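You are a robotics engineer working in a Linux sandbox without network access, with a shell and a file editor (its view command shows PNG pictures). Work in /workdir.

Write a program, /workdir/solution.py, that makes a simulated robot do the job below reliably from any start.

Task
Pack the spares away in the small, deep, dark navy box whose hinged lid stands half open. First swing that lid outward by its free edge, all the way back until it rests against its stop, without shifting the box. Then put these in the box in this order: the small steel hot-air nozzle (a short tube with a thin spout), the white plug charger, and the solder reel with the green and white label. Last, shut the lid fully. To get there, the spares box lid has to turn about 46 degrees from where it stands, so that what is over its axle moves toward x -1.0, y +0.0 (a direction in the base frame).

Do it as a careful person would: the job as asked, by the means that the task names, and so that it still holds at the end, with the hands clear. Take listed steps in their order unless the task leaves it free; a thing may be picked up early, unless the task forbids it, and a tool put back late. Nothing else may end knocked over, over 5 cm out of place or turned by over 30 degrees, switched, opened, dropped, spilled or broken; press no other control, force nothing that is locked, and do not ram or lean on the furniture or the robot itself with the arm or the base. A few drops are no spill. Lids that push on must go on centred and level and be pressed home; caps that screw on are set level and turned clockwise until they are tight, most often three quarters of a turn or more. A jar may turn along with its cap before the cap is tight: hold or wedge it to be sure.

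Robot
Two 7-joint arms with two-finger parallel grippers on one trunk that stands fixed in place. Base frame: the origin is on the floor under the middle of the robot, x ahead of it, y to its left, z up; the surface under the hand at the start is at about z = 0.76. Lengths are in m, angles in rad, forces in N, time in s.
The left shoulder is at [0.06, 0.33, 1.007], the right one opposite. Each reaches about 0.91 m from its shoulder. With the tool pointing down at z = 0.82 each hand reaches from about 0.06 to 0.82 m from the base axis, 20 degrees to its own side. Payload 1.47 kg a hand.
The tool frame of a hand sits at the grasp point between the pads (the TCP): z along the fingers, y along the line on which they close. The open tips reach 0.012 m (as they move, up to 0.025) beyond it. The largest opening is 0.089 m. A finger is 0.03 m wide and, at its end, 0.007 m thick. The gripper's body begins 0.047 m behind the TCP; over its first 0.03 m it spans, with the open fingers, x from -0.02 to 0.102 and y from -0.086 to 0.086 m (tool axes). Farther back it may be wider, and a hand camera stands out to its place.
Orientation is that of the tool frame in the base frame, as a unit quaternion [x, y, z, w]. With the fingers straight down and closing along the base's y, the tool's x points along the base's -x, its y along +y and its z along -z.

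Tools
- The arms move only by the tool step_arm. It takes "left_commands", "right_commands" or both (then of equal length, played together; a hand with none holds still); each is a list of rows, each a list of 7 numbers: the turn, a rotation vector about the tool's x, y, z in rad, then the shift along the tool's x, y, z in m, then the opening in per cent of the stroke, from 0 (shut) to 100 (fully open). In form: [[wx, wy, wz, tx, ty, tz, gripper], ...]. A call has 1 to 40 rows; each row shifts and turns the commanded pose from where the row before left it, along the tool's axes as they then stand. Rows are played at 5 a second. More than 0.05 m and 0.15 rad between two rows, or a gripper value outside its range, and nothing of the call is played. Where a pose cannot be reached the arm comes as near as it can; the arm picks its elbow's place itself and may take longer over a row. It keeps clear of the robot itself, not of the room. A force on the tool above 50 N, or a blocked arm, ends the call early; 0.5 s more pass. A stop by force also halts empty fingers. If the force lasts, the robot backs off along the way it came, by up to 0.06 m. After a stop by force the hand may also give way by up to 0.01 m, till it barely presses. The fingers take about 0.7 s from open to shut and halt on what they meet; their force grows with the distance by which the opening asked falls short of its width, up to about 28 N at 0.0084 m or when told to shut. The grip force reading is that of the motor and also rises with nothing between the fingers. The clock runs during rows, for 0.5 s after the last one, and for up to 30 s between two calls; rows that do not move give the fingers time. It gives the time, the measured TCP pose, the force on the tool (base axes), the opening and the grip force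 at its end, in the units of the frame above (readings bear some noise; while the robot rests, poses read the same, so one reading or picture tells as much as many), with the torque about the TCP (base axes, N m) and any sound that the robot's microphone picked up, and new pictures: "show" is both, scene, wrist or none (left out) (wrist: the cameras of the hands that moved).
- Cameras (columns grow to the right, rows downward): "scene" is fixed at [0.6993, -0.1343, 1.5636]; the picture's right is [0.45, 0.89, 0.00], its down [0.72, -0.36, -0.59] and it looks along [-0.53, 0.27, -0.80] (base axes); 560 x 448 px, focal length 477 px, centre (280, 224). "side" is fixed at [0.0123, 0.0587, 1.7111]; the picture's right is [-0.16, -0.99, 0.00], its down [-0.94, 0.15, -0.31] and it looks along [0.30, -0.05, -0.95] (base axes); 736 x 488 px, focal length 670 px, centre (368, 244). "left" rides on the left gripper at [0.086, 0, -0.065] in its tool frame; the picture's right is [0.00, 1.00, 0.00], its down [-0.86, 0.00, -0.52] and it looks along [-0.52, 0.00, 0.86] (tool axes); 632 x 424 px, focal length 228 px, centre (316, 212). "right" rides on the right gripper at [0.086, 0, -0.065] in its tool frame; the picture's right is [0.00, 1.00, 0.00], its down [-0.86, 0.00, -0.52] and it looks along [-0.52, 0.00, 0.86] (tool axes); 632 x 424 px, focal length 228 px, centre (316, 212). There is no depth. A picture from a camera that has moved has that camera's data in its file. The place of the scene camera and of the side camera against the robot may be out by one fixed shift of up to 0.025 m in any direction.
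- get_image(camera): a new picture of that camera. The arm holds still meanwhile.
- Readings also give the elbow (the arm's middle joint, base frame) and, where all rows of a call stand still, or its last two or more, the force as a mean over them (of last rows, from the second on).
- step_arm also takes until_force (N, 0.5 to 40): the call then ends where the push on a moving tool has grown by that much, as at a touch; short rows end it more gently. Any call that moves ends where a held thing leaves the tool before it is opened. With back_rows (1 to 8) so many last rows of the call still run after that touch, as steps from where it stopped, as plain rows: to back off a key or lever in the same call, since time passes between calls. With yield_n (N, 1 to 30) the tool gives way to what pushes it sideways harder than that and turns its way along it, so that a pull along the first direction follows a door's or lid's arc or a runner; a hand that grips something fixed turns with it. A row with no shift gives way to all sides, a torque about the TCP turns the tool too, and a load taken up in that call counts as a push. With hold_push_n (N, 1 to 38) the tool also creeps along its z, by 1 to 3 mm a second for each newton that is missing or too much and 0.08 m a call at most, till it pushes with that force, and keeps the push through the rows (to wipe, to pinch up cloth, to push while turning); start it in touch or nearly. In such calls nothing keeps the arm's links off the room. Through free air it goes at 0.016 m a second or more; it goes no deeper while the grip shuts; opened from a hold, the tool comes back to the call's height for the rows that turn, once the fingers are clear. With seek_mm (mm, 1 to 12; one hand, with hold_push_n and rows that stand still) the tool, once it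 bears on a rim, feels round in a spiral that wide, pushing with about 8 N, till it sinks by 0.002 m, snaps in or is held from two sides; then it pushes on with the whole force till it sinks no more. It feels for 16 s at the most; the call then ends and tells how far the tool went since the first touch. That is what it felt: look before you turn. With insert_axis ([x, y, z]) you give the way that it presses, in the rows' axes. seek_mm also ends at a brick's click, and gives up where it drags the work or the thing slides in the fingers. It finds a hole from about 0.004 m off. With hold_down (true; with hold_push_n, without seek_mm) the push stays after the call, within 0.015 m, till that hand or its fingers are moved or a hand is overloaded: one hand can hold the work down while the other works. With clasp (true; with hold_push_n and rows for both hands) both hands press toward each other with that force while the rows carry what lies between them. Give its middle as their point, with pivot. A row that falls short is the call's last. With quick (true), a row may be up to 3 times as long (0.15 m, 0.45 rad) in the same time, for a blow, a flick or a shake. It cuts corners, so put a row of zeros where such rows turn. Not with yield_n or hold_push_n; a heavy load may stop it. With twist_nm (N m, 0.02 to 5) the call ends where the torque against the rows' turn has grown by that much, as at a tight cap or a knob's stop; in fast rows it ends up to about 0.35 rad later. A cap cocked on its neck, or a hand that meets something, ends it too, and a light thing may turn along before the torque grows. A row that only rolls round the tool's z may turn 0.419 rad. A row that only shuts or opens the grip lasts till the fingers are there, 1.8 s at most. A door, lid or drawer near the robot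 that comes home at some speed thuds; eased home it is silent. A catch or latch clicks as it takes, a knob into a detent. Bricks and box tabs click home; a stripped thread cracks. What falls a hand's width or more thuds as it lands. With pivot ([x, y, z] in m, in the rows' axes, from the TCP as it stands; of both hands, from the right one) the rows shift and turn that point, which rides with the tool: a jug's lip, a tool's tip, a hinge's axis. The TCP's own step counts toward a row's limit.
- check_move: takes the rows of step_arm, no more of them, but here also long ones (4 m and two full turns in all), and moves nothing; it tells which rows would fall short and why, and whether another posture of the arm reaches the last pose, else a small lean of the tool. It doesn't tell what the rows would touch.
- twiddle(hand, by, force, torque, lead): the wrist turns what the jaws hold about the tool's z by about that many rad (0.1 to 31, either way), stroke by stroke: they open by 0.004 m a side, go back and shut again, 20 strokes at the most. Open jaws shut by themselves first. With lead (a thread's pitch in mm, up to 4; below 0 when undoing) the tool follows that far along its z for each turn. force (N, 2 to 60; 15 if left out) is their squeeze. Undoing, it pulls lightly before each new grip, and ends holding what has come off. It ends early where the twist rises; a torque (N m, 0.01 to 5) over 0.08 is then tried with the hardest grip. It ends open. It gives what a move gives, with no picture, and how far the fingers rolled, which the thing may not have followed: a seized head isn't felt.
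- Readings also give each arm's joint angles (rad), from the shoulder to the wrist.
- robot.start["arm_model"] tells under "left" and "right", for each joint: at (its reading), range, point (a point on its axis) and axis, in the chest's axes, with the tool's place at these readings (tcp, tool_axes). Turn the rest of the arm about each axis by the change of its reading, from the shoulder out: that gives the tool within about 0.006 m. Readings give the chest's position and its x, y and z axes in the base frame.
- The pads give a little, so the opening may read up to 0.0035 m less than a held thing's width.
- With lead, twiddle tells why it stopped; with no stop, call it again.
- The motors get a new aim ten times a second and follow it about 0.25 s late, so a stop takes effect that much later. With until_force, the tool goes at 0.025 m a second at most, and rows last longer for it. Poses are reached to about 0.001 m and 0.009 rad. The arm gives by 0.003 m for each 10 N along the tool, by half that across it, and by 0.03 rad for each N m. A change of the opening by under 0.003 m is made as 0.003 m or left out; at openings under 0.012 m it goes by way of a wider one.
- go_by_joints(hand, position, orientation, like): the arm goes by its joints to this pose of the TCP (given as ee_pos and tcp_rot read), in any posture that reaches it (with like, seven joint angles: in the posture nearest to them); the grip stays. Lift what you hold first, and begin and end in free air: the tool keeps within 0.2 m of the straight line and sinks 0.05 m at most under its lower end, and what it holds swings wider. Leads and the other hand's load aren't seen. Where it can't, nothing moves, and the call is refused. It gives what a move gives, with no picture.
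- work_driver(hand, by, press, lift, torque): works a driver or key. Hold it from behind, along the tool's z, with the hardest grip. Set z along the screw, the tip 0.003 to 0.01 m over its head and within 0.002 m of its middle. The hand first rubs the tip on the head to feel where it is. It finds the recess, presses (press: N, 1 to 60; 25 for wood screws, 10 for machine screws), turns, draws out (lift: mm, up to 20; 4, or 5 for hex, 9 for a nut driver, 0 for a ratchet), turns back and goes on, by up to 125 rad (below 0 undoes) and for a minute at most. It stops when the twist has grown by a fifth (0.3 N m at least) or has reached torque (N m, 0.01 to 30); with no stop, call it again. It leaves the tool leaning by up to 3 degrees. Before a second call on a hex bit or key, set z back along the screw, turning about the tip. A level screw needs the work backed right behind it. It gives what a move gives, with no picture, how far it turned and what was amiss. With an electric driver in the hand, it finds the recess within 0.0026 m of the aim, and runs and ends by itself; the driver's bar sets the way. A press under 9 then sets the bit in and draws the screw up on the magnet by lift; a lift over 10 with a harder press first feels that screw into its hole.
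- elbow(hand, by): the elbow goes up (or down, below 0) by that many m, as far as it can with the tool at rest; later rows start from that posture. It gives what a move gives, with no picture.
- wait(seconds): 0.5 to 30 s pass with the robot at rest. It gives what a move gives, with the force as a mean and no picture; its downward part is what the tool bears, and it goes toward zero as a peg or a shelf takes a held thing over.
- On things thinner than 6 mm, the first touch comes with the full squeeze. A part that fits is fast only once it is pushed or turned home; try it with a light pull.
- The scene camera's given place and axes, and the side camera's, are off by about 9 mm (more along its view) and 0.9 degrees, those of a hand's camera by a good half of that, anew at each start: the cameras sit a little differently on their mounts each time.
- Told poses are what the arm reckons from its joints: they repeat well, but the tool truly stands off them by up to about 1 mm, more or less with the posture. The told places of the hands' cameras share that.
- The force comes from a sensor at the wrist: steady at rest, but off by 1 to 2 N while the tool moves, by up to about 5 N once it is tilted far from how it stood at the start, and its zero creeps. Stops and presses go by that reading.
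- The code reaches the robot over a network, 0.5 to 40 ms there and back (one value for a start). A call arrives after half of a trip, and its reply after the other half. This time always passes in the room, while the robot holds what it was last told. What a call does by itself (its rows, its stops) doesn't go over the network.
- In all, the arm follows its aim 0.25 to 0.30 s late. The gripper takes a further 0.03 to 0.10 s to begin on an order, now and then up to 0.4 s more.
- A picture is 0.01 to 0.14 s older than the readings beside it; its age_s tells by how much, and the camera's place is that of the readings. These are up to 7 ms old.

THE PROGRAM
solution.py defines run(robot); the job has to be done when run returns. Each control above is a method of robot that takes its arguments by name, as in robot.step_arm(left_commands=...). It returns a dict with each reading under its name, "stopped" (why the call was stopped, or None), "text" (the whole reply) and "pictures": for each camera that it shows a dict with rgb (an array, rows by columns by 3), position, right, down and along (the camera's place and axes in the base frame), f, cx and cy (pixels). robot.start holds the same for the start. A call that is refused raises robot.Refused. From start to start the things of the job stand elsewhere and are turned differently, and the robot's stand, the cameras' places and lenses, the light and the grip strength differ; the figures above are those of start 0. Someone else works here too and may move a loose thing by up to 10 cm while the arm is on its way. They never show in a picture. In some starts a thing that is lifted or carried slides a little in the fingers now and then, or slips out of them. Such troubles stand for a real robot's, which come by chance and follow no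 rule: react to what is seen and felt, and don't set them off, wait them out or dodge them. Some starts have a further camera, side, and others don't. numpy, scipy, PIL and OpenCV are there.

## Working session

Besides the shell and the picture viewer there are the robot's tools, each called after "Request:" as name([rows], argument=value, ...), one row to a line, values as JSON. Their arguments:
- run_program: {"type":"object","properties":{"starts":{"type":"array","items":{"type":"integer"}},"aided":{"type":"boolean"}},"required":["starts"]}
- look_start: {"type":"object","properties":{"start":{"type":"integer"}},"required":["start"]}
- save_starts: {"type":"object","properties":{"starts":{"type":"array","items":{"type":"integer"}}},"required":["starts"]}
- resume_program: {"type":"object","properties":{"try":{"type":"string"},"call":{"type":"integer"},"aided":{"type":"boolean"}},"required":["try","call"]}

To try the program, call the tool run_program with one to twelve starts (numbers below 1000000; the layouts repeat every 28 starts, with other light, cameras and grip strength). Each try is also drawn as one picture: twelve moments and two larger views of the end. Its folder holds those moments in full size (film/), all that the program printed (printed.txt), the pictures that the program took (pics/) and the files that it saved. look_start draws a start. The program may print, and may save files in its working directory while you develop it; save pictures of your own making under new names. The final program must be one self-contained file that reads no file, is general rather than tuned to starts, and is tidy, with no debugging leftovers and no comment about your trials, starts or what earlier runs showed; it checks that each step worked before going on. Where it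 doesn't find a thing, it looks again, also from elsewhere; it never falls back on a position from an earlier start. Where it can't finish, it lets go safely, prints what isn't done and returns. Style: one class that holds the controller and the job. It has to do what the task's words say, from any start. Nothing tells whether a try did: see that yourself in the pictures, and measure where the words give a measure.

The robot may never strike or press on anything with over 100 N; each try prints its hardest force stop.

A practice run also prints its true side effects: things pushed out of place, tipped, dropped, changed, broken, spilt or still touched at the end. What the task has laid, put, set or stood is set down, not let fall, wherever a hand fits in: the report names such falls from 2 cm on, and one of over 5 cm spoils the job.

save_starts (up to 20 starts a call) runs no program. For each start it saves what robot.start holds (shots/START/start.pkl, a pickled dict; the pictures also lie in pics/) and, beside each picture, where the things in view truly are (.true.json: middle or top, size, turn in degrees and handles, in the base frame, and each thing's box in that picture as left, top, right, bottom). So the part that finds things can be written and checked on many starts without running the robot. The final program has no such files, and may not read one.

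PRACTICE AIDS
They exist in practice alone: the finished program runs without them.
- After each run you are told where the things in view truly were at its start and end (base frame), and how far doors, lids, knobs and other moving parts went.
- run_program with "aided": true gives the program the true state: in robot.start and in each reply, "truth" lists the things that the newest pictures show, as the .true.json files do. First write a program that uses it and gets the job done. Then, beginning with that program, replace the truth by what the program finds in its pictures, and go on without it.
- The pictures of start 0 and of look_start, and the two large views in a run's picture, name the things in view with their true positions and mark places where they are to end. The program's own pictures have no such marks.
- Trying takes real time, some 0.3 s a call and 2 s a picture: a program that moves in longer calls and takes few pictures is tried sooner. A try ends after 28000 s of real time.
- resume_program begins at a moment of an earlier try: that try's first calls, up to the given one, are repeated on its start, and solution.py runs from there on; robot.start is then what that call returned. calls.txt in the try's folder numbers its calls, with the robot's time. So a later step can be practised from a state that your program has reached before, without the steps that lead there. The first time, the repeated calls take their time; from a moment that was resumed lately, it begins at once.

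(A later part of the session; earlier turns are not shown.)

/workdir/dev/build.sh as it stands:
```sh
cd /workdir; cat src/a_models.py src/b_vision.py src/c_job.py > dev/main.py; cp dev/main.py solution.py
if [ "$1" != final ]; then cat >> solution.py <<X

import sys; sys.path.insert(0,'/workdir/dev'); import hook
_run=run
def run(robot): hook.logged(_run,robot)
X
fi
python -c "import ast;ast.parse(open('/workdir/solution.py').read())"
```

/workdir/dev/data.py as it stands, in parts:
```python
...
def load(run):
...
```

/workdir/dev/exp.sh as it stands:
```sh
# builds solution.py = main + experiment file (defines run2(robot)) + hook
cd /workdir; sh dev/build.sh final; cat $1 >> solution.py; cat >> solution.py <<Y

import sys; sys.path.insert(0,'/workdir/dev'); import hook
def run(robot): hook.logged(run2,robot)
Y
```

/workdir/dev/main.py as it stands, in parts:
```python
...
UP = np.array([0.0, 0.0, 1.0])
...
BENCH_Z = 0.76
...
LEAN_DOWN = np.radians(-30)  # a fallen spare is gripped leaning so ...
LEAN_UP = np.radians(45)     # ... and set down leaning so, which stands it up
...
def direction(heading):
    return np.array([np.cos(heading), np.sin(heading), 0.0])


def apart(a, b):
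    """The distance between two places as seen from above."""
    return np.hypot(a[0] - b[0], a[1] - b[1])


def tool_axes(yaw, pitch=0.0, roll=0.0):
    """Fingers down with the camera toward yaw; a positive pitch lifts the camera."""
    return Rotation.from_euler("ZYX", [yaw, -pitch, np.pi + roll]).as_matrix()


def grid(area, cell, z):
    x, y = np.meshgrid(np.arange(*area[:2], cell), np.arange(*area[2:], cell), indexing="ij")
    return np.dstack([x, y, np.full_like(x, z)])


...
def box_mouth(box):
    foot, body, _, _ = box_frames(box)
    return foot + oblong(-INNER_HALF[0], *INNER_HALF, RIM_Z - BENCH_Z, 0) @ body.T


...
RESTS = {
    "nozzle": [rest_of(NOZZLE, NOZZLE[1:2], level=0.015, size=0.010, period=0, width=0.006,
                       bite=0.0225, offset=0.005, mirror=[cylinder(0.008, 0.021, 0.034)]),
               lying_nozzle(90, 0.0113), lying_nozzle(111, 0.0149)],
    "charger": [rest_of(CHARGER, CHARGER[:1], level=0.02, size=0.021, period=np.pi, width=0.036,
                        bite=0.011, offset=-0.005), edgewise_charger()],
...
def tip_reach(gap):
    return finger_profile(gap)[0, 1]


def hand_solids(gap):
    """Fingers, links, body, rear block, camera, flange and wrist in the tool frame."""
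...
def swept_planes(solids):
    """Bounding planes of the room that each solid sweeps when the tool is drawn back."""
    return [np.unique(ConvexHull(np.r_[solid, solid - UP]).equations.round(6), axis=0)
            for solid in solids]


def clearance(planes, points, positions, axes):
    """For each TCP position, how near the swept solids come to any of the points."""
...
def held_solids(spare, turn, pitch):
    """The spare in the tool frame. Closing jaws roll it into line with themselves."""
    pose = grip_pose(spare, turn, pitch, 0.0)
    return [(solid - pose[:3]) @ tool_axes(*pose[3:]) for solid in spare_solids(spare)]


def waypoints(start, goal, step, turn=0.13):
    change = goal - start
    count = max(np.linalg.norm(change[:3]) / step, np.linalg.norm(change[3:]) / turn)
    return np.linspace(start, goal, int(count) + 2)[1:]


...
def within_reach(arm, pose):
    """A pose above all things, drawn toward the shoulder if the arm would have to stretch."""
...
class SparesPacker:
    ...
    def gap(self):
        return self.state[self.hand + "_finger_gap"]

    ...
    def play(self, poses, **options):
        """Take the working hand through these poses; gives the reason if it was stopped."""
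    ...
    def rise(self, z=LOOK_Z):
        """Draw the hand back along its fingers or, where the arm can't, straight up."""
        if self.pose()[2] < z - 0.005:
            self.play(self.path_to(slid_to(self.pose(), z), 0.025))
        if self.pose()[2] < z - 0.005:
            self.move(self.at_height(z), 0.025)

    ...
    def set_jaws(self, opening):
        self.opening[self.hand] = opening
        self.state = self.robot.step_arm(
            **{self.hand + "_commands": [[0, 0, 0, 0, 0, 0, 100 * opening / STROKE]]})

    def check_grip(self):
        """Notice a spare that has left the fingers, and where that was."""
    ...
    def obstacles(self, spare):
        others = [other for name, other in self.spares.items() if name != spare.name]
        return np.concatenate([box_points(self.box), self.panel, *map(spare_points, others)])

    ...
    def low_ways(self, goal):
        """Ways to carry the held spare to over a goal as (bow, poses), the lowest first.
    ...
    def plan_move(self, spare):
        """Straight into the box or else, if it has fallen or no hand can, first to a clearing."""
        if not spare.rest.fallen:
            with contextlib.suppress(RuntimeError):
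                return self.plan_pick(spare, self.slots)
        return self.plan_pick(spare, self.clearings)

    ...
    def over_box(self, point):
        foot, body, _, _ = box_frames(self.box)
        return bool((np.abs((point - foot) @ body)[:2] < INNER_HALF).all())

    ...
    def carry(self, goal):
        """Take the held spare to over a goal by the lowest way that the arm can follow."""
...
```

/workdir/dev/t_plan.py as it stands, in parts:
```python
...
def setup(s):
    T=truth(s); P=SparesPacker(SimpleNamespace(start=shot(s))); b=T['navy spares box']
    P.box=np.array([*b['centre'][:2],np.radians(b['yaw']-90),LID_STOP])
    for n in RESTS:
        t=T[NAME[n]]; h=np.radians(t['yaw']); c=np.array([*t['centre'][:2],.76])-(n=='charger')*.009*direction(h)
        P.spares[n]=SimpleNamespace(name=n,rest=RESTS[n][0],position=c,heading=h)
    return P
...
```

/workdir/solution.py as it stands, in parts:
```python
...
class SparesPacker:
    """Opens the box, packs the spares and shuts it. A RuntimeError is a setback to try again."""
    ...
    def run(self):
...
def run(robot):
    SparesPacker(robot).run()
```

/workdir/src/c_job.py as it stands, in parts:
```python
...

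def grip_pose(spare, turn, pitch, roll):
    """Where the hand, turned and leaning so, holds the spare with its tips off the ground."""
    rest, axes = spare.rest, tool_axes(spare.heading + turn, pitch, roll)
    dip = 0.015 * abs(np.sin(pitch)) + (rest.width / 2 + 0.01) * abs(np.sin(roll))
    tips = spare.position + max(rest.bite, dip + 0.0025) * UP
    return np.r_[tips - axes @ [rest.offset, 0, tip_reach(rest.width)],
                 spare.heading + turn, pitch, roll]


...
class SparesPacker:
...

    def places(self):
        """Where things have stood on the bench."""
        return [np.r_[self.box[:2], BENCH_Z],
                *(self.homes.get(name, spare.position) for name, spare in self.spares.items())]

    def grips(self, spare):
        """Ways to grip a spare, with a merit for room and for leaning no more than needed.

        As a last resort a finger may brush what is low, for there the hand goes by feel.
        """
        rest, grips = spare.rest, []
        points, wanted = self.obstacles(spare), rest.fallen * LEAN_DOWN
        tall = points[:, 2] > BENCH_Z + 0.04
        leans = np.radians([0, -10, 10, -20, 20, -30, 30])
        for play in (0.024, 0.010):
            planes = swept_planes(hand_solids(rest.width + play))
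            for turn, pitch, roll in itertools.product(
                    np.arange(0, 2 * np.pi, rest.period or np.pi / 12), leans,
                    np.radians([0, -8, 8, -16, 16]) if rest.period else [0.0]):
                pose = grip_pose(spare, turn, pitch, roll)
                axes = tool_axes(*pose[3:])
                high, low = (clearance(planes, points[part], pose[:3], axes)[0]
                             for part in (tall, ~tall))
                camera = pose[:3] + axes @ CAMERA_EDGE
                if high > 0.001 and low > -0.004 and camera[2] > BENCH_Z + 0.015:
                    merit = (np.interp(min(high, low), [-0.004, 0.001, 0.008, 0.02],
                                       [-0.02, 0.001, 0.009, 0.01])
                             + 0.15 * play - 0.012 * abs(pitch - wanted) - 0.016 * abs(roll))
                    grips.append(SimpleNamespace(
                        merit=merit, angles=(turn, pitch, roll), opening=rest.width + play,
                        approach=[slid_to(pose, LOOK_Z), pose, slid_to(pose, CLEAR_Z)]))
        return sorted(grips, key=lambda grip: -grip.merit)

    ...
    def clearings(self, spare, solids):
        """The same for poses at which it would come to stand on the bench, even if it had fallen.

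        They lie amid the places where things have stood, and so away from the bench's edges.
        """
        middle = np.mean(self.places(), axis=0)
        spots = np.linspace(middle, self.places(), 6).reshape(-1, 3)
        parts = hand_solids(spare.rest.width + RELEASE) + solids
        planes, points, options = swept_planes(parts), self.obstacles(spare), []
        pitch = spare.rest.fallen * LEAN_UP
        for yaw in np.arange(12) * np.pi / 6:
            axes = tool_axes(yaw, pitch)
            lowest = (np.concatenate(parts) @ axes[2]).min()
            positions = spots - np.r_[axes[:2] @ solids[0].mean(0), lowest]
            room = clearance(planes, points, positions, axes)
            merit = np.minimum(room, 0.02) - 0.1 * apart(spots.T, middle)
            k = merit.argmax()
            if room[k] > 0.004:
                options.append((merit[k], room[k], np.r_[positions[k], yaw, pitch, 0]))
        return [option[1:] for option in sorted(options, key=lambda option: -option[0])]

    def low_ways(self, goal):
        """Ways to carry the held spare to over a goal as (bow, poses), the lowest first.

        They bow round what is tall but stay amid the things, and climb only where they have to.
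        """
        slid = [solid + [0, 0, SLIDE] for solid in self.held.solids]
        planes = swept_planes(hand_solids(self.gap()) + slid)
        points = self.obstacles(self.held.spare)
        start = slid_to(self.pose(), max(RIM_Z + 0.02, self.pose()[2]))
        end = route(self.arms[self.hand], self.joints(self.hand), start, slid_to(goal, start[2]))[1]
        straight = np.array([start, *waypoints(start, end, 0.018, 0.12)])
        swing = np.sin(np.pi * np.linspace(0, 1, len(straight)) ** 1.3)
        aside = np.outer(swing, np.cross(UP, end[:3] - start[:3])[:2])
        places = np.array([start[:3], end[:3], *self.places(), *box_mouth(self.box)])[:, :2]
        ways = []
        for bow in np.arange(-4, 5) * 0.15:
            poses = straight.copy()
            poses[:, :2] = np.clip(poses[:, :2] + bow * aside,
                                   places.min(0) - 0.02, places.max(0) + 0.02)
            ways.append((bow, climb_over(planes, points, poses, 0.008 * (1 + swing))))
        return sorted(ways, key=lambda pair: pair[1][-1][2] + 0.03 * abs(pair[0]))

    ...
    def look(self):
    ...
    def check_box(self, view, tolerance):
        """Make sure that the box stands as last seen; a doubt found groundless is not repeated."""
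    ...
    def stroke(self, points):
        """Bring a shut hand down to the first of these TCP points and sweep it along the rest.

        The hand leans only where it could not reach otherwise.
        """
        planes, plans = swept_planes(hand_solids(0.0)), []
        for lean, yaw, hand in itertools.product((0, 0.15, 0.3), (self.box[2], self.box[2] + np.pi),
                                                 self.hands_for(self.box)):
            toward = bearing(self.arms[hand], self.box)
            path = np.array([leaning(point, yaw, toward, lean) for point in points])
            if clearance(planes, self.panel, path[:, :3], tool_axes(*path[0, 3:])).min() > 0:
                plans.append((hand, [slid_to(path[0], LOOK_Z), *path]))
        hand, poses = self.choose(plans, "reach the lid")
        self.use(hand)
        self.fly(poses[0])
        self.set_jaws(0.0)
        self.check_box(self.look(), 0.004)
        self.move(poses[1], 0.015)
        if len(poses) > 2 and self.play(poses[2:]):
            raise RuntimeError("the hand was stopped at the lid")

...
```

```bash
cd /workdir; cat dev/x_resume.py; cat > dev/t_lying.py <<'E'
from t_plan import *
from multiprocessing import Pool
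def one(k):
    rng=np.random.default_rng(k); P=setup(k%28); sp=P.spares['nozzle']; P.homes['nozzle']=sp.position.copy(); sp.rest=RESTS['nozzle'][1]
    home=sp.position.copy()
    while True:
        sp.position=home+np.r_[rng.normal(0,.025,2),0]+rng.uniform(0,.5)*np.r_[P.box[:2]-home[:2],0]; sp.heading=rng.uniform(-np.pi,np.pi)
        pts=P.obstacles(sp); pts=pts[pts[:,2]<.80]
        if apart(pts.T,sp.position+.01*direction(sp.heading)).min()>.022 and not P.over_box(sp.position): break
    out=[]
    for i in range(4):
        try: hand,poses,g,_=P.plan_move(sp)
        except RuntimeError: return out+['X']
        turn,pitch,roll=g.angles; tips=(poses[1][2]+tool_axes(*poses[1][3:])[2,2]*tip_reach(.022))-.76
        out.append('%d%s'%(round(np.degrees(pitch)),'!' if tips>.0111 else ''))
        if pitch<-.15 or tips>.0111: return out
        goal=poses[-1]; H=held_solids(sp,turn,pitch); m=goal[:3]+tool_axes(*goal[3:])@H[0].mean(0); sp.position=np.r_[m[:2],.76]; sp.heading=goal[3]-turn
    return out
if __name__=='__main__':
    from collections import Counter
    with Pool(2) as p: r=p.map(one,range(140))
    print(Counter(' '.join(x) for x in r).most_common())
E
cd dev; time OMP_NUM_THREADS=1 python t_lying.py
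```

```text
def run2(robot):
    import pickle,glob,os
    key='%s %s'%(robot.start['left_joint angles'],robot.start['right_joint angles'])
    run=pickle.load(open('/workdir/dev/moments.pkl','rb'))
    k=min(run,key=lambda m:np.abs(m[0]-np.r_[robot.start['left_joint angles'],robot.start['right_joint angles']]).max())
    _,start,homes,mounts,packed=k
    robot.start=dict(robot.start)
    for n in start: robot.start.setdefault(n,start[n])
    P=SparesPacker(robot); P.homes=dict(homes); P.mounts=mounts
    P.run()
[('-30', 52), ('-30!', 25), ('-20', 17), ('-10', 11), ('10 10 10 10', 8), ('-20!', 7), ('X', 4), ('0 10 10 10', 3), ('30 10 10 10', 2), ('20!', 1), ('10 -30!', 1), ('10 30!', 1), ('0 -30!', 1), ('0 X', 1), ('10 30 30 30', 1), ('0 -10', 1), ('20 30 30 30', 1), ('0 0 0 0', 1), ('10 -10', 1), ('30!', 1)]
real	0m33.376s
user	1m4.088s
sys	0m0.253s
```

```bash
cd /workdir; python - <<'E'
p='/workdir/src/c_job.py'; s=open(p).read()
def sub(a,b):
    global s
    assert s.count(a)==1,a
    s=s.replace(a,b)
sub('''def grip_pose(spare, turn, pitch, roll):
    """Where the hand, turned and leaning so, holds the spare with its tips off the ground."""
    rest, axes = spare.rest, tool_axes(spare.heading + turn, pitch, roll)
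    dip = 0.015 * abs(np.sin(pitch)) + (rest.width / 2 + 0.01) * abs(np.sin(roll))
    tips = spare.position + max(rest.bite, dip + 0.0025) * UP
''','''def tips_height(rest, pitch, roll):
    """How high the tips of a leaning hand hold a spare, with their corners off the ground."""
    dip = 0.015 * abs(np.sin(pitch)) + (rest.width / 2 + 0.01) * abs(np.sin(roll))
    return max(rest.bite, dip + 0.0025)


def grip_pose(spare, turn, pitch, roll):
    """Where the hand, turned and leaning so, holds the spare."""
    rest, axes = spare.rest, tool_axes(spare.heading + turn, pitch, roll)
    tips = spare.position + tips_height(rest, pitch, roll) * UP
''')
sub('''        As a last resort a finger may brush what is low, for there the hand goes by feel.
''','''        As a last resort a finger may brush what is low, for there the hand goes by feel, or take
        a fallen spare above its axis, which may only squeeze it out.
''')
sub('''                             + 0.15 * play - 0.012 * abs(pitch - wanted) - 0.016 * abs(roll))
''','''                             + 0.15 * play - 0.012 * abs(pitch - wanted) - 0.016 * abs(roll)
                             - 8 * rest.fallen * max(
                                 tips_height(rest, pitch, roll) - rest.width / 2, 0))
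''')
sub('''        They lie amid the places where things have stood, and so away from the bench's edges.
''','''        They lie amid the places where things have stood, and so away from the bench's edges, and
        leave room to grip it again if it does not come to stand.
''')
sub('''            merit = np.minimum(room, 0.02) - 0.1 * apart(spots.T, middle)
            k = merit.argmax()
            if room[k] > 0.004:
                options.append((merit[k], room[k], np.r_[positions[k], yaw, pitch, 0]))
''','''            again = tool_axes(yaw, spare.rest.fallen * LEAN_DOWN)
            both = np.minimum(room, clearance(open_hand, points, spots - 0.025 * again[:, 2], again))
            merit = np.minimum(both, 0.02) - 0.1 * apart(spots.T, middle) - (room < 0.004)
            k = merit.argmax()
            if room[k] > 0.004:
                options.append((merit[k], both[k], np.r_[positions[k], yaw, pitch, 0]))
''')
sub('''        pitch = spare.rest.fallen * LEAN_UP
''','''        open_hand = swept_planes(hand_solids(spare.rest.width + 0.024))
        pitch = spare.rest.fallen * LEAN_UP
''')
sub('''        self.check_box(self.look(), 0.004)
        try:
''','''        if self.over_box(goal[:3]):
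            self.check_box(self.look(), 0.004)
        try:
''')
open(p,'w').write(s)
E
sh dev/build.sh final; cd dev; sed -i "s/out.append('%d%s'%(round(np.degrees(pitch)),'!' if tips>.0111 else ''))/out.append('%d%s'%(round(np.degrees(pitch)),'!%.0f'%(tips*1e3) if tips>.0111 else ''))/" t_lying.py; time OMP_NUM_THREADS=1 python t_lying.py
```

```text
[('-30', 51), ('-20', 31), ('-10', 20), ('10 -30', 8), ('10 -20', 5), ('0 -20', 4), ('X', 4), ('-20!13', 4), ('-30!13', 3), ('0 -30', 3), ('0 -10', 2), ('20!13', 1), ('30 -30', 1), ('30 10 -20', 1), ('20 -10', 1), ('30!13', 1)]
real	0m38.893s
user	1m15.507s
sys	0m0.254s
```

```bash
cd /workdir; cat > dev/x_106.py <<'E'

def run2(robot):
    import pickle
    robot.start=dict(robot.start)
    robot.start.setdefault('arm_model',pickle.load(open('/workdir/shots/22/start.pkl','rb'))['arm_model'])
    P=SparesPacker(robot); P.homes={'nozzle':np.array([0.40,0.07,0.76])}
    P.run()
E
sh dev/exp.sh dev/x_106.py
```

```text
(no output)
```

Request:
resume_program(try="041_start106", call=198, aided=true)

```text
start 106: the program ran to its end; ended at 712 s after 186 calls; force stops 0; side effects: none; picture: runs/043_start106/film.png
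truly, at the start (base frame, m): spares box lid middle [0.518, 0.018, 0.877], turned to 53.8 degrees (shut 0.0, open 100.0); spare hot-air nozzle middle [0.436, 0.103, 0.777], turned -112.0 degrees; navy spares box middle [0.506, -0.001, 0.797], turned -32.0 degrees; plug charger middle [0.438, 0.158, 0.772], turned -164.0 degrees; solder reel middle [0.306, 0.08, 0.772], turned -34.0 degrees; soldering station plug middle [0.64, -0.192, 0.91], turned 0.0 degrees; soldering station cord middle [0.621, -0.229, 0.795]
truly, at the end (base frame, m): spares box lid middle [0.509, -0.003, 0.838], turned to -0.0 degrees (shut 0.0, open 100.0); spare hot-air nozzle middle [0.472, 0.006, 0.781], turned 12.0 degrees; navy spares box middle [0.509, -0.002, 0.797], turned -32.0 degrees; plug charger middle [0.521, -0.002, 0.776], turned 19.0 degrees; solder reel middle [0.511, -0.003, 0.8], turned -22.0 degrees; soldering station middle [0.616, -0.355, 0.802], turned 90.0 degrees
truly, parts that move: spares box lid turns from 0 (shut) to 100 (open) degrees: 53.8 at the start, -0 to 100 on the way, -0 at the end; tool case lid turns from 0 (shut) to 105 (open) degrees: -0 at the start, -0 to -0 on the way, -0 at the end; side cutters arm turns from 0 (shut) to 26 (open) degrees: -0 at the start, -0 to -0 on the way, -0 at the end; iron power switch turns from -12 (shut) to 12 (open) degrees: -12 at the start, -12 to -12 on the way, -12 at the end; iron temperature knob turns from 0 (shut) to 270 (open) degrees: 0 at the start, 0 to 0 on the way, 0 at the end
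Setback (pack the nozzle): the nozzle is not in the box yet
```

Request:
resume_program(try="041_start106", call=146, aided=true)

```text
start 106: the program ran to its end; ended at 666 s after 218 calls; force stops 0; side effects: none; picture: runs/044_start106/film.png
truly, at the start (base frame, m): spares box lid middle [0.518, 0.018, 0.877], turned to 53.8 degrees (shut 0.0, open 100.0); spare hot-air nozzle middle [0.436, 0.103, 0.777], turned -112.0 degrees; navy spares box middle [0.506, -0.001, 0.797], turned -32.0 degrees; plug charger middle [0.438, 0.158, 0.772], turned -164.0 degrees; solder reel middle [0.306, 0.08, 0.772], turned -34.0 degrees; soldering station plug middle [0.64, -0.192, 0.91], turned 0.0 degrees; soldering station cord middle [0.621, -0.229, 0.795]
truly, at the end (base frame, m): spares box lid middle [0.509, -0.003, 0.838], turned to -0.0 degrees (shut 0.0, open 100.0); spare hot-air nozzle middle [0.533, -0.034, 0.781], turned -93.0 degrees; navy spares box middle [0.509, -0.002, 0.797], turned -32.0 degrees; plug charger middle [0.506, 0.012, 0.776], turned 98.0 degrees; solder reel middle [0.507, -0.001, 0.8], turned -21.0 degrees; soldering station middle [0.616, -0.355, 0.802], turned 90.0 degrees
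truly, parts that move: spares box lid turns from 0 (shut) to 100 (open) degrees: 53.8 at the start, -0 to 100 on the way, -0 at the end; tool case lid turns from 0 (shut) to 105 (open) degrees: -0 at the start, -0 to -0 on the way, -0 at the end; side cutters arm turns from 0 (shut) to 26 (open) degrees: -0 at the start, -0 to -0 on the way, -0 at the end; iron power switch turns from -12 (shut) to 12 (open) degrees: -12 at the start, -12 to -12 on the way, -12 at the end; iron temperature knob turns from 0 (shut) to 270 (open) degrees: 0 at the start, 0 to 0 on the way, 0 at the end
Setback (pack the nozzle): the nozzle slipped out of the fingers
Setback (pack the nozzle): the nozzle is not in the box yet
```

```bash
cd /workdir; cat > dev/x_lose.py <<'E'

def run2(robot):
    rng=np.random.default_rng(int(abs(robot.start['left_ee_pos'][0])*1e4)+1)
    P=SparesPacker(robot); done=set(); carry=P.carry
    def c(goal):
        n=P.held.spare.name
        if n in done: return carry(goal)
        done.add(n); arm=P.arms[P.hand]
        way=P.low_ways(goal)[0][1]; k=int(rng.uniform(0,.8)*len(way)); P.rise(way[0][2])
        if k: P.play([within_reach(arm,p) for leg in zip(way[:k],way[1:k+1]) for p in waypoints(*leg,.025)])
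        P.set_jaws(P.gap()+0.008); P.set_jaws(0.0); P.check_grip()
    P.carry=c; P.run()
E
sh dev/exp.sh dev/x_lose.py; cp -r src bak/src_045
```

```text
(no output)
```

Request:
run_program(starts=[1,3,4,8,15,18], aided=true)

```text
start 1: the program ran to its end; ended at 500 s after 232 calls; force stops 0; side effects: none; picture: runs/045_start1/film.png
truly, at the start (base frame, m): spares box lid middle [0.371, 0.04, 0.877], turned to 53.8 degrees (shut 0.0, open 100.0); spare hot-air nozzle middle [0.431, 0.119, 0.777], turned 12.0 degrees; navy spares box middle [0.376, 0.018, 0.797], turned 12.0 degrees; plug charger middle [0.358, 0.126, 0.772], turned -141.0 degrees; solder reel middle [0.342, -0.085, 0.772], turned -112.0 degrees; soldering station plug middle [0.64, -0.242, 0.91], turned 0.0 degrees; orange keypad flex middle [0.636, 0.158, 0.753], turned 162.0 degrees; opened phone housing middle [0.64, 0.18, 0.753], turned 170.0 degrees; soldering station cord middle [0.621, -0.279, 0.795]
truly, at the end (base frame, m): spares box lid middle [0.363, 0.079, 0.884], turned to 99.9 degrees (shut 0.0, open 100.0); spare hot-air nozzle middle [0.425, 0.1, 0.772], turned 148.0 degrees; navy spares box middle [0.376, 0.019, 0.797], turned 12.0 degrees; plug charger middle [0.358, 0.126, 0.772], turned -141.0 degrees; solder reel middle [0.342, -0.085, 0.772], turned -112.0 degrees; soldering station middle [0.616, -0.405, 0.802], turned 90.0 degrees
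truly, parts that move: spares box lid turns from 0 (shut) to 100 (open) degrees: 53.8 at the start, 53.8 to 99.9 on the way, 99.9 at the end; tool case lid turns from 0 (shut) to 105 (open) degrees: -0 at the start, -0 to -0 on the way, -0 at the end; iron power switch turns from -12 (shut) to 12 (open) degrees: -12 at the start, -12 to -12 on the way, -12 at the end
Setback (pack the nozzle): the nozzle slipped out of the fingers
Setback (pack the nozzle): the nozzle is not in the box yet
Setback (pack the nozzle): no hand has room to take the nozzle
NOT DONE: pack the nozzle, pack the charger, pack the reel, shut the lid

start 3: the program ran to its end; ended at 1428 s after 777 calls; force stops 0; side effects: charger was dropped, not set down; plug charger was let fall 11 cm into its place; picture: runs/045_start3/film.png
truly, at the start (base frame, m): spares box lid middle [0.481, -0.033, 0.877], turned to 53.8 degrees (shut 0.0, open 100.0); spare hot-air nozzle middle [0.58, -0.002, 0.777], turned -79.0 degrees; navy spares box middle [0.459, -0.039, 0.797], turned -74.0 degrees; plug charger middle [0.42, 0.067, 0.772], turned -180.0 degrees; solder reel middle [0.348, -0.168, 0.772], turned -166.0 degrees; soldering station plug middle [0.64, -0.292, 0.91], turned 0.0 degrees; soldering station cord middle [0.621, -0.329, 0.795]
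truly, at the end (base frame, m): spares box lid middle [0.519, -0.021, 0.884], turned to 99.9 degrees (shut 0.0, open 100.0); spare hot-air nozzle middle [0.437, -0.009, 0.781], turned 16.0 degrees; navy spares box middle [0.459, -0.038, 0.797], turned -74.0 degrees; plug charger middle [0.472, -0.034, 0.776], turned 37.0 degrees; solder reel middle [0.078, -0.169, 0.058], turned -152.0 degrees; soldering station middle [0.616, -0.455, 0.802], turned 90.0 degrees
truly, parts that move: spares box lid turns from 0 (shut) to 100 (open) degrees: 53.8 at the start, 53.8 to 100 on the way, 99.9 at the end; tool case lid turns from 0 (shut) to 105 (open) degrees: -0 at the start, -0 to -0 on the way, -0 at the end; iron power switch turns from -12 (shut) to 12 (open) degrees: -12 at the start, -12 to -12 on the way, -12 at the end; side cutters arm turns from 0 (shut) to 26 (open) degrees: -0 at the start, -0 to -0 on the way, -0 at the end
Setback (pack the nozzle): the nozzle slipped out of the fingers
Setback (pack the nozzle): the nozzle is not in the box yet
Setback (pack the nozzle): the nozzle seemed to have moved
The nozzle does not show in the box, but left the hand over it and is nowhere else
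Setback (pack the charger): the charger slipped out of the fingers
Setback (pack the reel): the reel slipped out of the fingers
Setback (pack the reel): the reel is not to be seen
NOT DONE: pack the reel, shut the lid

start 4: the program ran to its end; ended at 1205 s after 556 calls; force stops 0; side effects: nozzle spare on the floor; nozzle spare was dropped, not set down; spare hot-air nozzle was let fall 75 cm into its place; picture: runs/045_start4/film.png
truly, at the start (base frame, m): spares box lid middle [0.503, 0.142, 0.877], turned to 53.8 degrees (shut 0.0, open 100.0); spare hot-air nozzle middle [0.351, 0.245, 0.777], turned 138.0 degrees; navy spares box middle [0.525, 0.135, 0.797], turned 72.0 degrees; plug charger middle [0.424, 0.192, 0.772], turned 80.0 degrees; solder reel middle [0.384, -0.08, 0.772], turned 92.0 degrees; soldering station cord middle [0.621, -0.279, 0.795]; orange keypad flex middle [0.636, 0.158, 0.753], turned 162.0 degrees
truly, at the end (base frame, m): spares box lid middle [0.465, 0.154, 0.884], turned to 99.9 degrees (shut 0.0, open 100.0); spare hot-air nozzle middle [0.453, 0.443, 0.009], turned -158.0 degrees; navy spares box middle [0.524, 0.135, 0.797], turned 72.0 degrees; plug charger middle [0.424, 0.192, 0.772], turned 80.0 degrees; solder reel middle [0.384, -0.08, 0.772], turned 92.0 degrees; soldering station middle [0.616, -0.405, 0.802], turned 90.0 degrees
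truly, parts that move: spares box lid turns from 0 (shut) to 100 (open) degrees: 53.8 at the start, 53.8 to 99.9 on the way, 99.9 at the end; tool case lid turns from 0 (shut) to 105 (open) degrees: -0 at the start, -0 to -0 on the way, -0 at the end; iron power switch turns from -12 (shut) to 12 (open) degrees: -12 at the start, -12 to -12 on the way, -12 at the end
Setback (pack the nozzle): the nozzle slipped out of the fingers
Setback (pack the nozzle): the nozzle is not to be seen
NOT DONE: pack the nozzle, pack the charger, pack the reel, shut the lid

start 8: the program ran to its end; ended at 509 s after 295 calls; force stops 0; side effects: none; picture: runs/045_start8/film.png
truly, at the start (base frame, m): spares box lid middle [0.372, 0.015, 0.877], turned to 53.8 degrees (shut 0.0, open 100.0); spare hot-air nozzle middle [0.393, 0.134, 0.777], turned 32.0 degrees; navy spares box middle [0.356, -0.001, 0.797], turned -44.0 degrees; plug charger middle [0.496, 0.125, 0.772], turned -156.0 degrees; solder reel middle [0.433, -0.213, 0.772], turned -101.0 degrees; soldering station plug middle [0.59, -0.292, 0.91], turned 0.0 degrees; soldering station cord middle [0.571, -0.329, 0.795]; orange keypad flex middle [0.586, 0.108, 0.753], turned 162.0 degrees; opened phone housing middle [0.59, 0.13, 0.753], turned 170.0 degrees
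truly, at the end (base frame, m): spares box lid middle [0.356, -0.001, 0.838], turned to -0.0 degrees (shut 0.0, open 100.0); spare hot-air nozzle middle [0.373, -0.036, 0.781], turned 116.0 degrees; navy spares box middle [0.357, -0.001, 0.797], turned -45.0 degrees; plug charger middle [0.352, -0.005, 0.776], turned -103.0 degrees; solder reel middle [0.355, -0.001, 0.8], turned 138.0 degrees; soldering station plug middle [0.59, -0.292, 0.91], turned 0.0 degrees; soldering station middle [0.566, -0.455, 0.802], turned 90.0 degrees; brass wool tip cleaner middle [0.55, -0.555, 0.778], turned 90.0 degrees; iron power switch middle [0.625, -0.419, 0.812], turned to -12.0 degrees (shut -12.0, open 12.0); soldering station cord middle [0.571, -0.329, 0.795]; iron temperature knob middle [0.628, -0.479, 0.792], turned to 0.0 degrees (shut 0.0, open 270.0)
truly, parts that move: spares box lid turns from 0 (shut) to 100 (open) degrees: 53.8 at the start, -0 to 100 on the way, -0 at the end; iron power switch turns from -12 (shut) to 12 (open) degrees: -12 at the start, -12 to -12 on the way, -12 at the end; iron temperature knob turns from 0 (shut) to 270 (open) degrees: 0 at the start, 0 to 0 on the way, 0 at the end; tool case lid turns from 0 (shut) to 105 (open) degrees: -0 at the start, -0 to -0 on the way, -0 at the end; side cutters arm turns from 0 (shut) to 26 (open) degrees: -0 at the start, -0 to -0 on the way, -0 at the end
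Setback (pack the nozzle): the nozzle slipped out of the fingers
Setback (pack the charger): the charger slipped out of the fingers
Setback (pack the charger): the charger seemed to have moved
Setback (pack the reel): the reel slipped out of the fingers
The reel does not show in the box, but left the hand over it and is nowhere else

start 15: the program ran to its end; ended at 521 s after 302 calls; force stops 0; side effects: none; picture: runs/045_start15/film.png
truly, at the start (base frame, m): spares box lid middle [0.384, -0.024, 0.877], turned to 53.8 degrees (shut 0.0, open 100.0); spare hot-air nozzle middle [0.328, 0.075, 0.777], turned 109.0 degrees; navy spares box middle [0.404, -0.035, 0.797], turned 61.0 degrees; plug charger middle [0.305, 0.148, 0.772], turned -103.0 degrees; solder reel middle [0.294, -0.011, 0.772], turned 93.0 degrees; soldering station plug middle [0.54, -0.292, 0.91], turned 0.0 degrees; soldering station cord middle [0.521, -0.329, 0.795]; opened phone housing middle [0.54, 0.13, 0.753], turned 170.0 degrees; orange keypad flex middle [0.536, 0.109, 0.753], turned 162.0 degrees
truly, at the end (base frame, m): spares box lid middle [0.405, -0.034, 0.838], turned to -0.0 degrees (shut 0.0, open 100.0); spare hot-air nozzle middle [0.434, -0.01, 0.781], turned 77.0 degrees; navy spares box middle [0.404, -0.033, 0.797], turned 61.0 degrees; plug charger middle [0.392, -0.037, 0.776], turned -169.0 degrees; solder reel middle [0.404, -0.035, 0.8], turned 118.0 degrees; soldering station middle [0.516, -0.455, 0.802], turned 90.0 degrees; brass wool tip cleaner middle [0.5, -0.555, 0.778], turned 90.0 degrees; iron power switch middle [0.576, -0.419, 0.812], turned to -12.0 degrees (shut -12.0, open 12.0); soldering station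 cord middle [0.521, -0.329, 0.795]; iron temperature knob middle [0.578, -0.479, 0.792], turned to 0.0 degrees (shut 0.0, open 270.0)
truly, parts that move: spares box lid turns from 0 (shut) to 100 (open) degrees: 53.8 at the start, -0 to 100 on the way, -0 at the end; iron power switch turns from -12 (shut) to 12 (open) degrees: -12 at the start, -12 to -12 on the way, -12 at the end; iron temperature knob turns from 0 (shut) to 270 (open) degrees: 0 at the start, 0 to 0 on the way, 0 at the end; tool case lid turns from 0 (shut) to 105 (open) degrees: -0 at the start, -0 to -0 on the way, -0 at the end
Setback (pack the nozzle): the nozzle slipped out of the fingers
Setback (pack the nozzle): the nozzle seemed to have moved
Setback (pack the charger): the charger slipped out of the fingers
Setback (pack the reel): the reel slipped out of the fingers
The reel does not show in the box, but left the hand over it and is nowhere else

start 18: the program ran to its end; ended at 673 s after 357 calls; force stops 0; side effects: none; picture: runs/045_start18/film.png
truly, at the start (base frame, m): spares box lid middle [0.395, -0.015, 0.877], turned to 53.8 degrees (shut 0.0, open 100.0); spare hot-air nozzle middle [0.498, 0.006, 0.777], turned -155.0 degrees; navy spares box middle [0.38, 0.002, 0.797], turned -137.0 degrees; plug charger middle [0.268, 0.214, 0.772], turned -167.0 degrees; solder reel middle [0.484, -0.197, 0.772], turned -62.0 degrees; soldering station plug middle [0.59, -0.242, 0.91], turned 0.0 degrees; orange keypad flex middle [0.586, 0.159, 0.753], turned 162.0 degrees; opened phone housing middle [0.59, 0.18, 0.753], turned 170.0 degrees; soldering station cord middle [0.571, -0.279, 0.795]
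truly, at the end (base frame, m): spares box lid middle [0.381, 0.003, 0.838], turned to -0.0 degrees (shut 0.0, open 100.0); spare hot-air nozzle middle [0.398, 0.036, 0.781], turned -108.0 degrees; navy spares box middle [0.382, 0.003, 0.797], turned -138.0 degrees; plug charger middle [0.382, -0.01, 0.776], turned -87.0 degrees; solder reel middle [0.38, 0.002, 0.8], turned 1.0 degrees; soldering station middle [0.566, -0.405, 0.802], turned 90.0 degrees; soldering station plug middle [0.59, -0.242, 0.91], turned 0.0 degrees; soldering station cord middle [0.571, -0.279, 0.795]
truly, parts that move: spares box lid turns from 0 (shut) to 100 (open) degrees: 53.8 at the start, -0 to 100 on the way, -0 at the end; tool case lid turns from 0 (shut) to 105 (open) degrees: -0 at the start, -0 to -0 on the way, -0 at the end; side cutters arm turns from 0 (shut) to 26 (open) degrees: -0 at the start, -0 to -0 on the way, -0 at the end; iron power switch turns from -12 (shut) to 12 (open) degrees: -12 at the start, -12 to -12 on the way, -12 at the end
Setback (pack the nozzle): the nozzle slipped out of the fingers
Setback (pack the nozzle): the nozzle is not in the box yet
Setback (pack the nozzle): the nozzle seemed to have moved
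Setback (pack the charger): the charger slipped out of the fingers
Setback (pack the reel): the reel slipped out of the fingers
```

```bash
cd /workdir; sh dev/build.sh final; md5sum solution.py; grep -n "pick\|put_away\|^#" runs/045_start1/trace.txt | grep -v "look/wait" | sed -n 8,32p | sed -E 's/ q\[[^]]*\] el[0-9.]+//; s/pack\///' | cut -c1-235
```

```text
9e38513e2c0e502ec068554ede8b1ed2  solution.py
46:44 PIC run2/pick/look [(' box lid', [0.363, 0.079, 0.884], 99.9, None), ('r nozzle', [0.431, 0.119, 0.777], 12.0, 0), ('ares box', [0.376, 0.019, 0.797], 12.0, 0), (' charger', [0.358, 0.126, 0.772], -141.0, 0), ('der reel', [0.342,
47:45 t69.4 run2/pick/move left n9 [0.4308, 0.1216, 0.8074] gap 0.0295 F[0.1, -0.2, -0.1] 
48:46 t70.5 run2/pick/set_jaws left n1 [0.4309, 0.1216, 0.8074] gap 0.0060 F[0.2, -0.1, -0.3] 
49:47 t72.3 run2/put_away/c/rise left n2 [0.4224, 0.1372, 0.8547] gap 0.0060 F[0.2, -0.7, -0.2] 
50:48 t76.0 run2/put_away/c left n15 [0.4718, 0.0538, 0.9545] gap 0.0060 F[0.4, -0.3, -0.2] 
51:49 t76.9 run2/put_away/c/set_jaws left n1 [0.4718, 0.0538, 0.9532] gap 0.0140 F[0.5, -0.2, -0.1] ['heard: thud']
52:50 t77.8 run2/put_away/c/set_jaws left n1 [0.4719, 0.0538, 0.9544] gap 0.0000 F[0.4, -0.1, -0.3] 
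53:# Setback (pack the nozzle): the nozzle slipped out of the fingers
73:70 t126.9 run2/pick/fly left n0 [0.5464, 0.0463, 1.0303] gap 0.0000 F[0.0, -0.4, -0.1] 
74:71 t128.0 run2/pick/move left n3 [0.5284, 0.0272, 0.9595] gap 0.0456 F[0.1, -0.3, 0.0] 
76:73 PIC run2/pick/look [(' box lid', [0.363, 0.079, 0.884], 99.9, None), ('r nozzle', [0.468, -0.036, 0.769], 131.0, 111), ('ares box', [0.376, 0.019, 0.797], 12.0, 0), (' charger', [0.358, 0.126, 0.772], -141.0, 0), ('der reel', [0.
77:74 t130.6 run2/pick/move left n5 [0.4964, -0.0078, 0.8319] gap 0.0456 F[0.0, -0.5, 0.4] 
79:76 PIC run2/pick/look [(' box lid', [0.363, 0.079, 0.884], 99.9, None), ('r nozzle', [0.468, -0.036, 0.769], 131.0, 111), ('ares box', [0.376, 0.019, 0.797], 12.0, 0), (' charger', [0.358, 0.126, 0.772], -141.0, 0), ('der reel', [0.
80:77 t133.9 run2/pick/move left n9 [0.4864, -0.0167, 0.791] gap 0.0456 F[0.0, -0.5, 0.0] 
81:78 t135.1 run2/pick/feel_down left n4 [0.4863, -0.0168, 0.7874] gap 0.0456 F[0.1, -0.2, 0.3] stopped in row 3 (left hand): the force on the tool changed by as much as was asked; the commanded pose now li
82:79 t136.0 run2/pick/move left n2 [0.486, -0.0164, 0.7905] gap 0.0456 F[-0.2, -0.1, -0.3] 
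83:80 t137.1 run2/pick/set_jaws left n1 [0.4863, -0.0166, 0.7907] gap 0.0228 F[0.1, -0.5, 0.0] 
84:81 t138.6 run2/put_away/c/carry/rise left n3 [0.5016, 0.0005, 0.8544] gap 0.0228 F[0.0, -0.2, -0.3] 
85:82 t141.4 run2/put_away/c/carry left n11 [0.476, 0.1938, 0.8537] gap 0.0228 F[0.0, -0.5, -0.2] 
86:83 t144.5 run2/put_away/set_down/move left n13 [0.4528, 0.1559, 0.8095] gap 0.0228 F[0.1, -0.2, -0.3] 
87:84 t147.5 run2/put_away/set_down left n13 [0.4419, 0.1371, 0.7883] gap 0.0228 F[-0.4, -0.7, 0.9] stopped in row 13 (left hand): the force on the tool changed by as much as was asked; the commanded pose now l
88:85 t148.5 run2/put_away/set_down/set_jaws left n1 [0.442, 0.1372, 0.7882] gap 0.0276 F[0.1, -0.4, 0.0] 
89:86 t151.0 run2/put_away/set_down/move left n10 [0.4781, 0.1977, 0.8591] gap 0.0276 F[0.1, -0.5, 0.0] 
90:87 t153.5 run2/put_away/set_down/rise left n10 [0.5639, 0.3451, 1.0297] gap 0.0276 F[0.0, -0.4, -0.4] 
100:# Setback (pack the nozzle): the nozzle is not in the box yet
```

```bash
cd /workdir; python - <<'E'
p='/workdir/src/c_job.py'; s=open(p).read()
def sub(a,b):
    global s
    assert s.count(a)==1,a
    s=s.replace(a,b)
sub('''    def places(self):
        """Where things have stood on the bench."""
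        return [np.r_[self.box[:2], BENCH_Z],
                *(self.homes.get(name, spare.position) for name, spare in self.spares.items())]
''','''    def amid_things(self, *more):
        """The corners of the area in which things have stood, which is sure to be on the bench."""
        places = np.array([*box_mouth(self.box), *self.homes.values(), *more,
                           *(spare.position for spare in self.spares.values())])
        return places[:, :2].min(0), places[:, :2].max(0)
''')
sub('''        middle = np.mean(self.places(), axis=0)
        spots = np.linspace(middle, self.places(), 6).reshape(-1, 3)
''','''        low, high = self.amid_things()
        spots = grid((low[0], high[0] + 0.01, low[1], high[1] + 0.01), 0.025, BENCH_Z)
        middle, spots = (low + high) / 2, spots.reshape(-1, 3)
''')
sub('''        They lie amid the places where things have stood, and so away from the bench's edges, and
        leave room to grip it again if it does not come to stand.
''','''        They keep away from the bench's edges and leave room to grip it again if it topples.
''')
sub('''        places = np.array([start[:3], end[:3], *self.places(), *box_mouth(self.box)])[:, :2]
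''','''        low, high = self.amid_things(start[:3], end[:3])
''')
sub('''            poses[:, :2] = np.clip(poses[:, :2] + bow * aside,
                                   places.min(0) - 0.02, places.max(0) + 0.02)
''','''            poses[:, :2] = np.clip(poses[:, :2] + bow * aside, low - 0.02, high + 0.02)
''')
open(p,'w').write(s)
E
sh dev/build.sh final; grep -n "def clearings" -A30 src/c_job.py; cd dev
sed -i "s/        if pitch<-.15 or tips>.0111: return out/        if tilt-45+np.degrees(pitch)<40 or tips>.0111: return out\n        tilt=90; sp.rest=RESTS['nozzle'][1]/; s/sp.rest=RESTS\['nozzle'\]\[1\]\$/&/; s/^    out=\[\]/    out=[]; tilt=(90,111)[k\/\/28%2]; sp.rest=RESTS['nozzle'][1+(tilt>90)]/" t_lying.py; time OMP_NUM_THREADS=1 python t_lying.py
python - <<'E'
import glob,re
n=0;inbox=[]
for f in sorted(glob.glob('/workdir/runs/0*/trace.txt')):
    if int(f.split('/')[-2][:3]) in (range(0,19)) or '/045' in f: continue
    L=open(f).read().split('\n')
    for i,l in enumerate(L):
        if l.startswith('#') and 'slipped' in l:
            n+=1; rest=L[i+1:]; j=next((k for k,x in enumerate(rest) if x.startswith(('# Done','# NOT'))),len(rest))
            if j<len(rest) and rest[j].startswith('# Done') and not any('pick/set_jaws' in x for x in rest[:j]): inbox.append(f.split('/')[-2])
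print(n,'slips; not re-picked:',inbox)
E
```

```text
418:    def clearings(self, spare, solids):
419-        """The same for poses at which it would come to stand on the bench, even if it had fallen.
420-
421-        They keep away from the bench's edges and leave room to grip it again if it topples.
422-        """
423-        low, high = self.amid_things()
424-        spots = grid((low[0], high[0] + 0.01, low[1], high[1] + 0.01), 0.025, BENCH_Z)
425-        middle, spots = (low + high) / 2, spots.reshape(-1, 3)
426-        parts = hand_solids(spare.rest.width + RELEASE) + solids
427-        planes, points, options = swept_planes(parts), self.obstacles(spare), []
428-        open_hand = swept_planes(hand_solids(spare.rest.width + 0.024))
429-        pitch = spare.rest.fallen * LEAN_UP
430-        for yaw in np.arange(12) * np.pi / 6:
431-            axes = tool_axes(yaw, pitch)
432-            lowest = (np.concatenate(parts) @ axes[2]).min()
433-            positions = spots - np.r_[axes[:2] @ solids[0].mean(0), lowest]
434-            room = clearance(planes, points, positions, axes)
435-            again = tool_axes(yaw, spare.rest.fallen * LEAN_DOWN)
436-            both = np.minimum(room, clearance(open_hand, points, spots - 0.025 * again[:, 2], again))
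437-            merit = np.minimum(both, 0.02) - 0.1 * apart(spots.T, middle) - (room < 0.004)
438-            k = merit.argmax()
439-            if room[k] > 0.004:
440-                options.append((merit[k], both[k], np.r_[positions[k], yaw, pitch, 0]))
441-        return [option[1:] for option in sorted(options, key=lambda option: -option[0])]
442-
443-    def low_ways(self, goal):
444-        """Ways to carry the held spare to over a goal as (bow, poses), the lowest first.
445-
446-        They bow round what is tall but stay amid the things, and climb only where they have to.
447-        """
448-        slid = [solid + [0, 0, SLIDE] for solid in self.held.solids]
[('-30', 53), ('-20', 19), ('-10', 13), ('10 -30', 10), ('0 -30', 8), ('-20 -30', 8), ('X', 4), ('-20!13', 4), ('-30!13', 3), ('-10 -30', 3), ('-10 -20', 2), ('10 -20', 2), ('-20 -20', 2), ('20!13', 1), ('10 0 0 0', 1), ('-20 -10', 1), ('30 -30', 1), ('-20 20 20 20', 1), ('-10 -10', 1), ('30 -20', 1), ('20 -30', 1), ('30!13', 1)]
23 slips; not re-picked: []
real	1m21.750s
user	2m31.418s
sys	0m0.937s
```

```bash
cd /workdir; python - <<'E'
p='/workdir/src/c_job.py'; s=open(p).read()
def sub(a,b):
    global s
    assert s.count(a)==1,a
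    s=s.replace(a,b)
sub('''        low, high = self.amid_things()
        spots = grid((low[0], high[0] + 0.01, low[1], high[1] + 0.01), 0.025, BENCH_Z)
        middle, spots = (low + high) / 2, spots.reshape(-1, 3)
''','''        low, high = self.amid_things()
        spots = grid((low[0], high[0] + 0.01, low[1], high[1] + 0.01), 0.025, BENCH_Z)
        spots = np.array([spot for spot in spots.reshape(-1, 3) if not self.over_box(spot)])
''')
sub('''            again = tool_axes(yaw, spare.rest.fallen * LEAN_DOWN)
            both = np.minimum(room, clearance(open_hand, points, spots - 0.025 * again[:, 2], again))
            merit = np.minimum(both, 0.02) - 0.1 * apart(spots.T, middle) - (room < 0.004)
            k = merit.argmax()
''','''            again = tool_axes(yaw, spare.rest.fallen * LEAN_DOWN)
            regrips = spots - tip_reach(spare.rest.width) * again[:, 2]
            both = np.minimum(room, clearance(open_hand, points, regrips, again))
            merit = np.minimum(both, 0.02) - 0.1 * apart(spots.T, (low + high) / 2)
            k = np.where(room > 0.004, merit, -np.inf).argmax()
''')
sub('''which things have stood, which is sure to be on the bench."""''','''which things have stood on the bench."""''')
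open(p,'w').write(s)
E
sh dev/exp.sh dev/x_lose.py; awk 'length>100' dev/main.py | wc -l; rm -rf bak/src_046; cp -r src bak/src_046
```

```text
0
```

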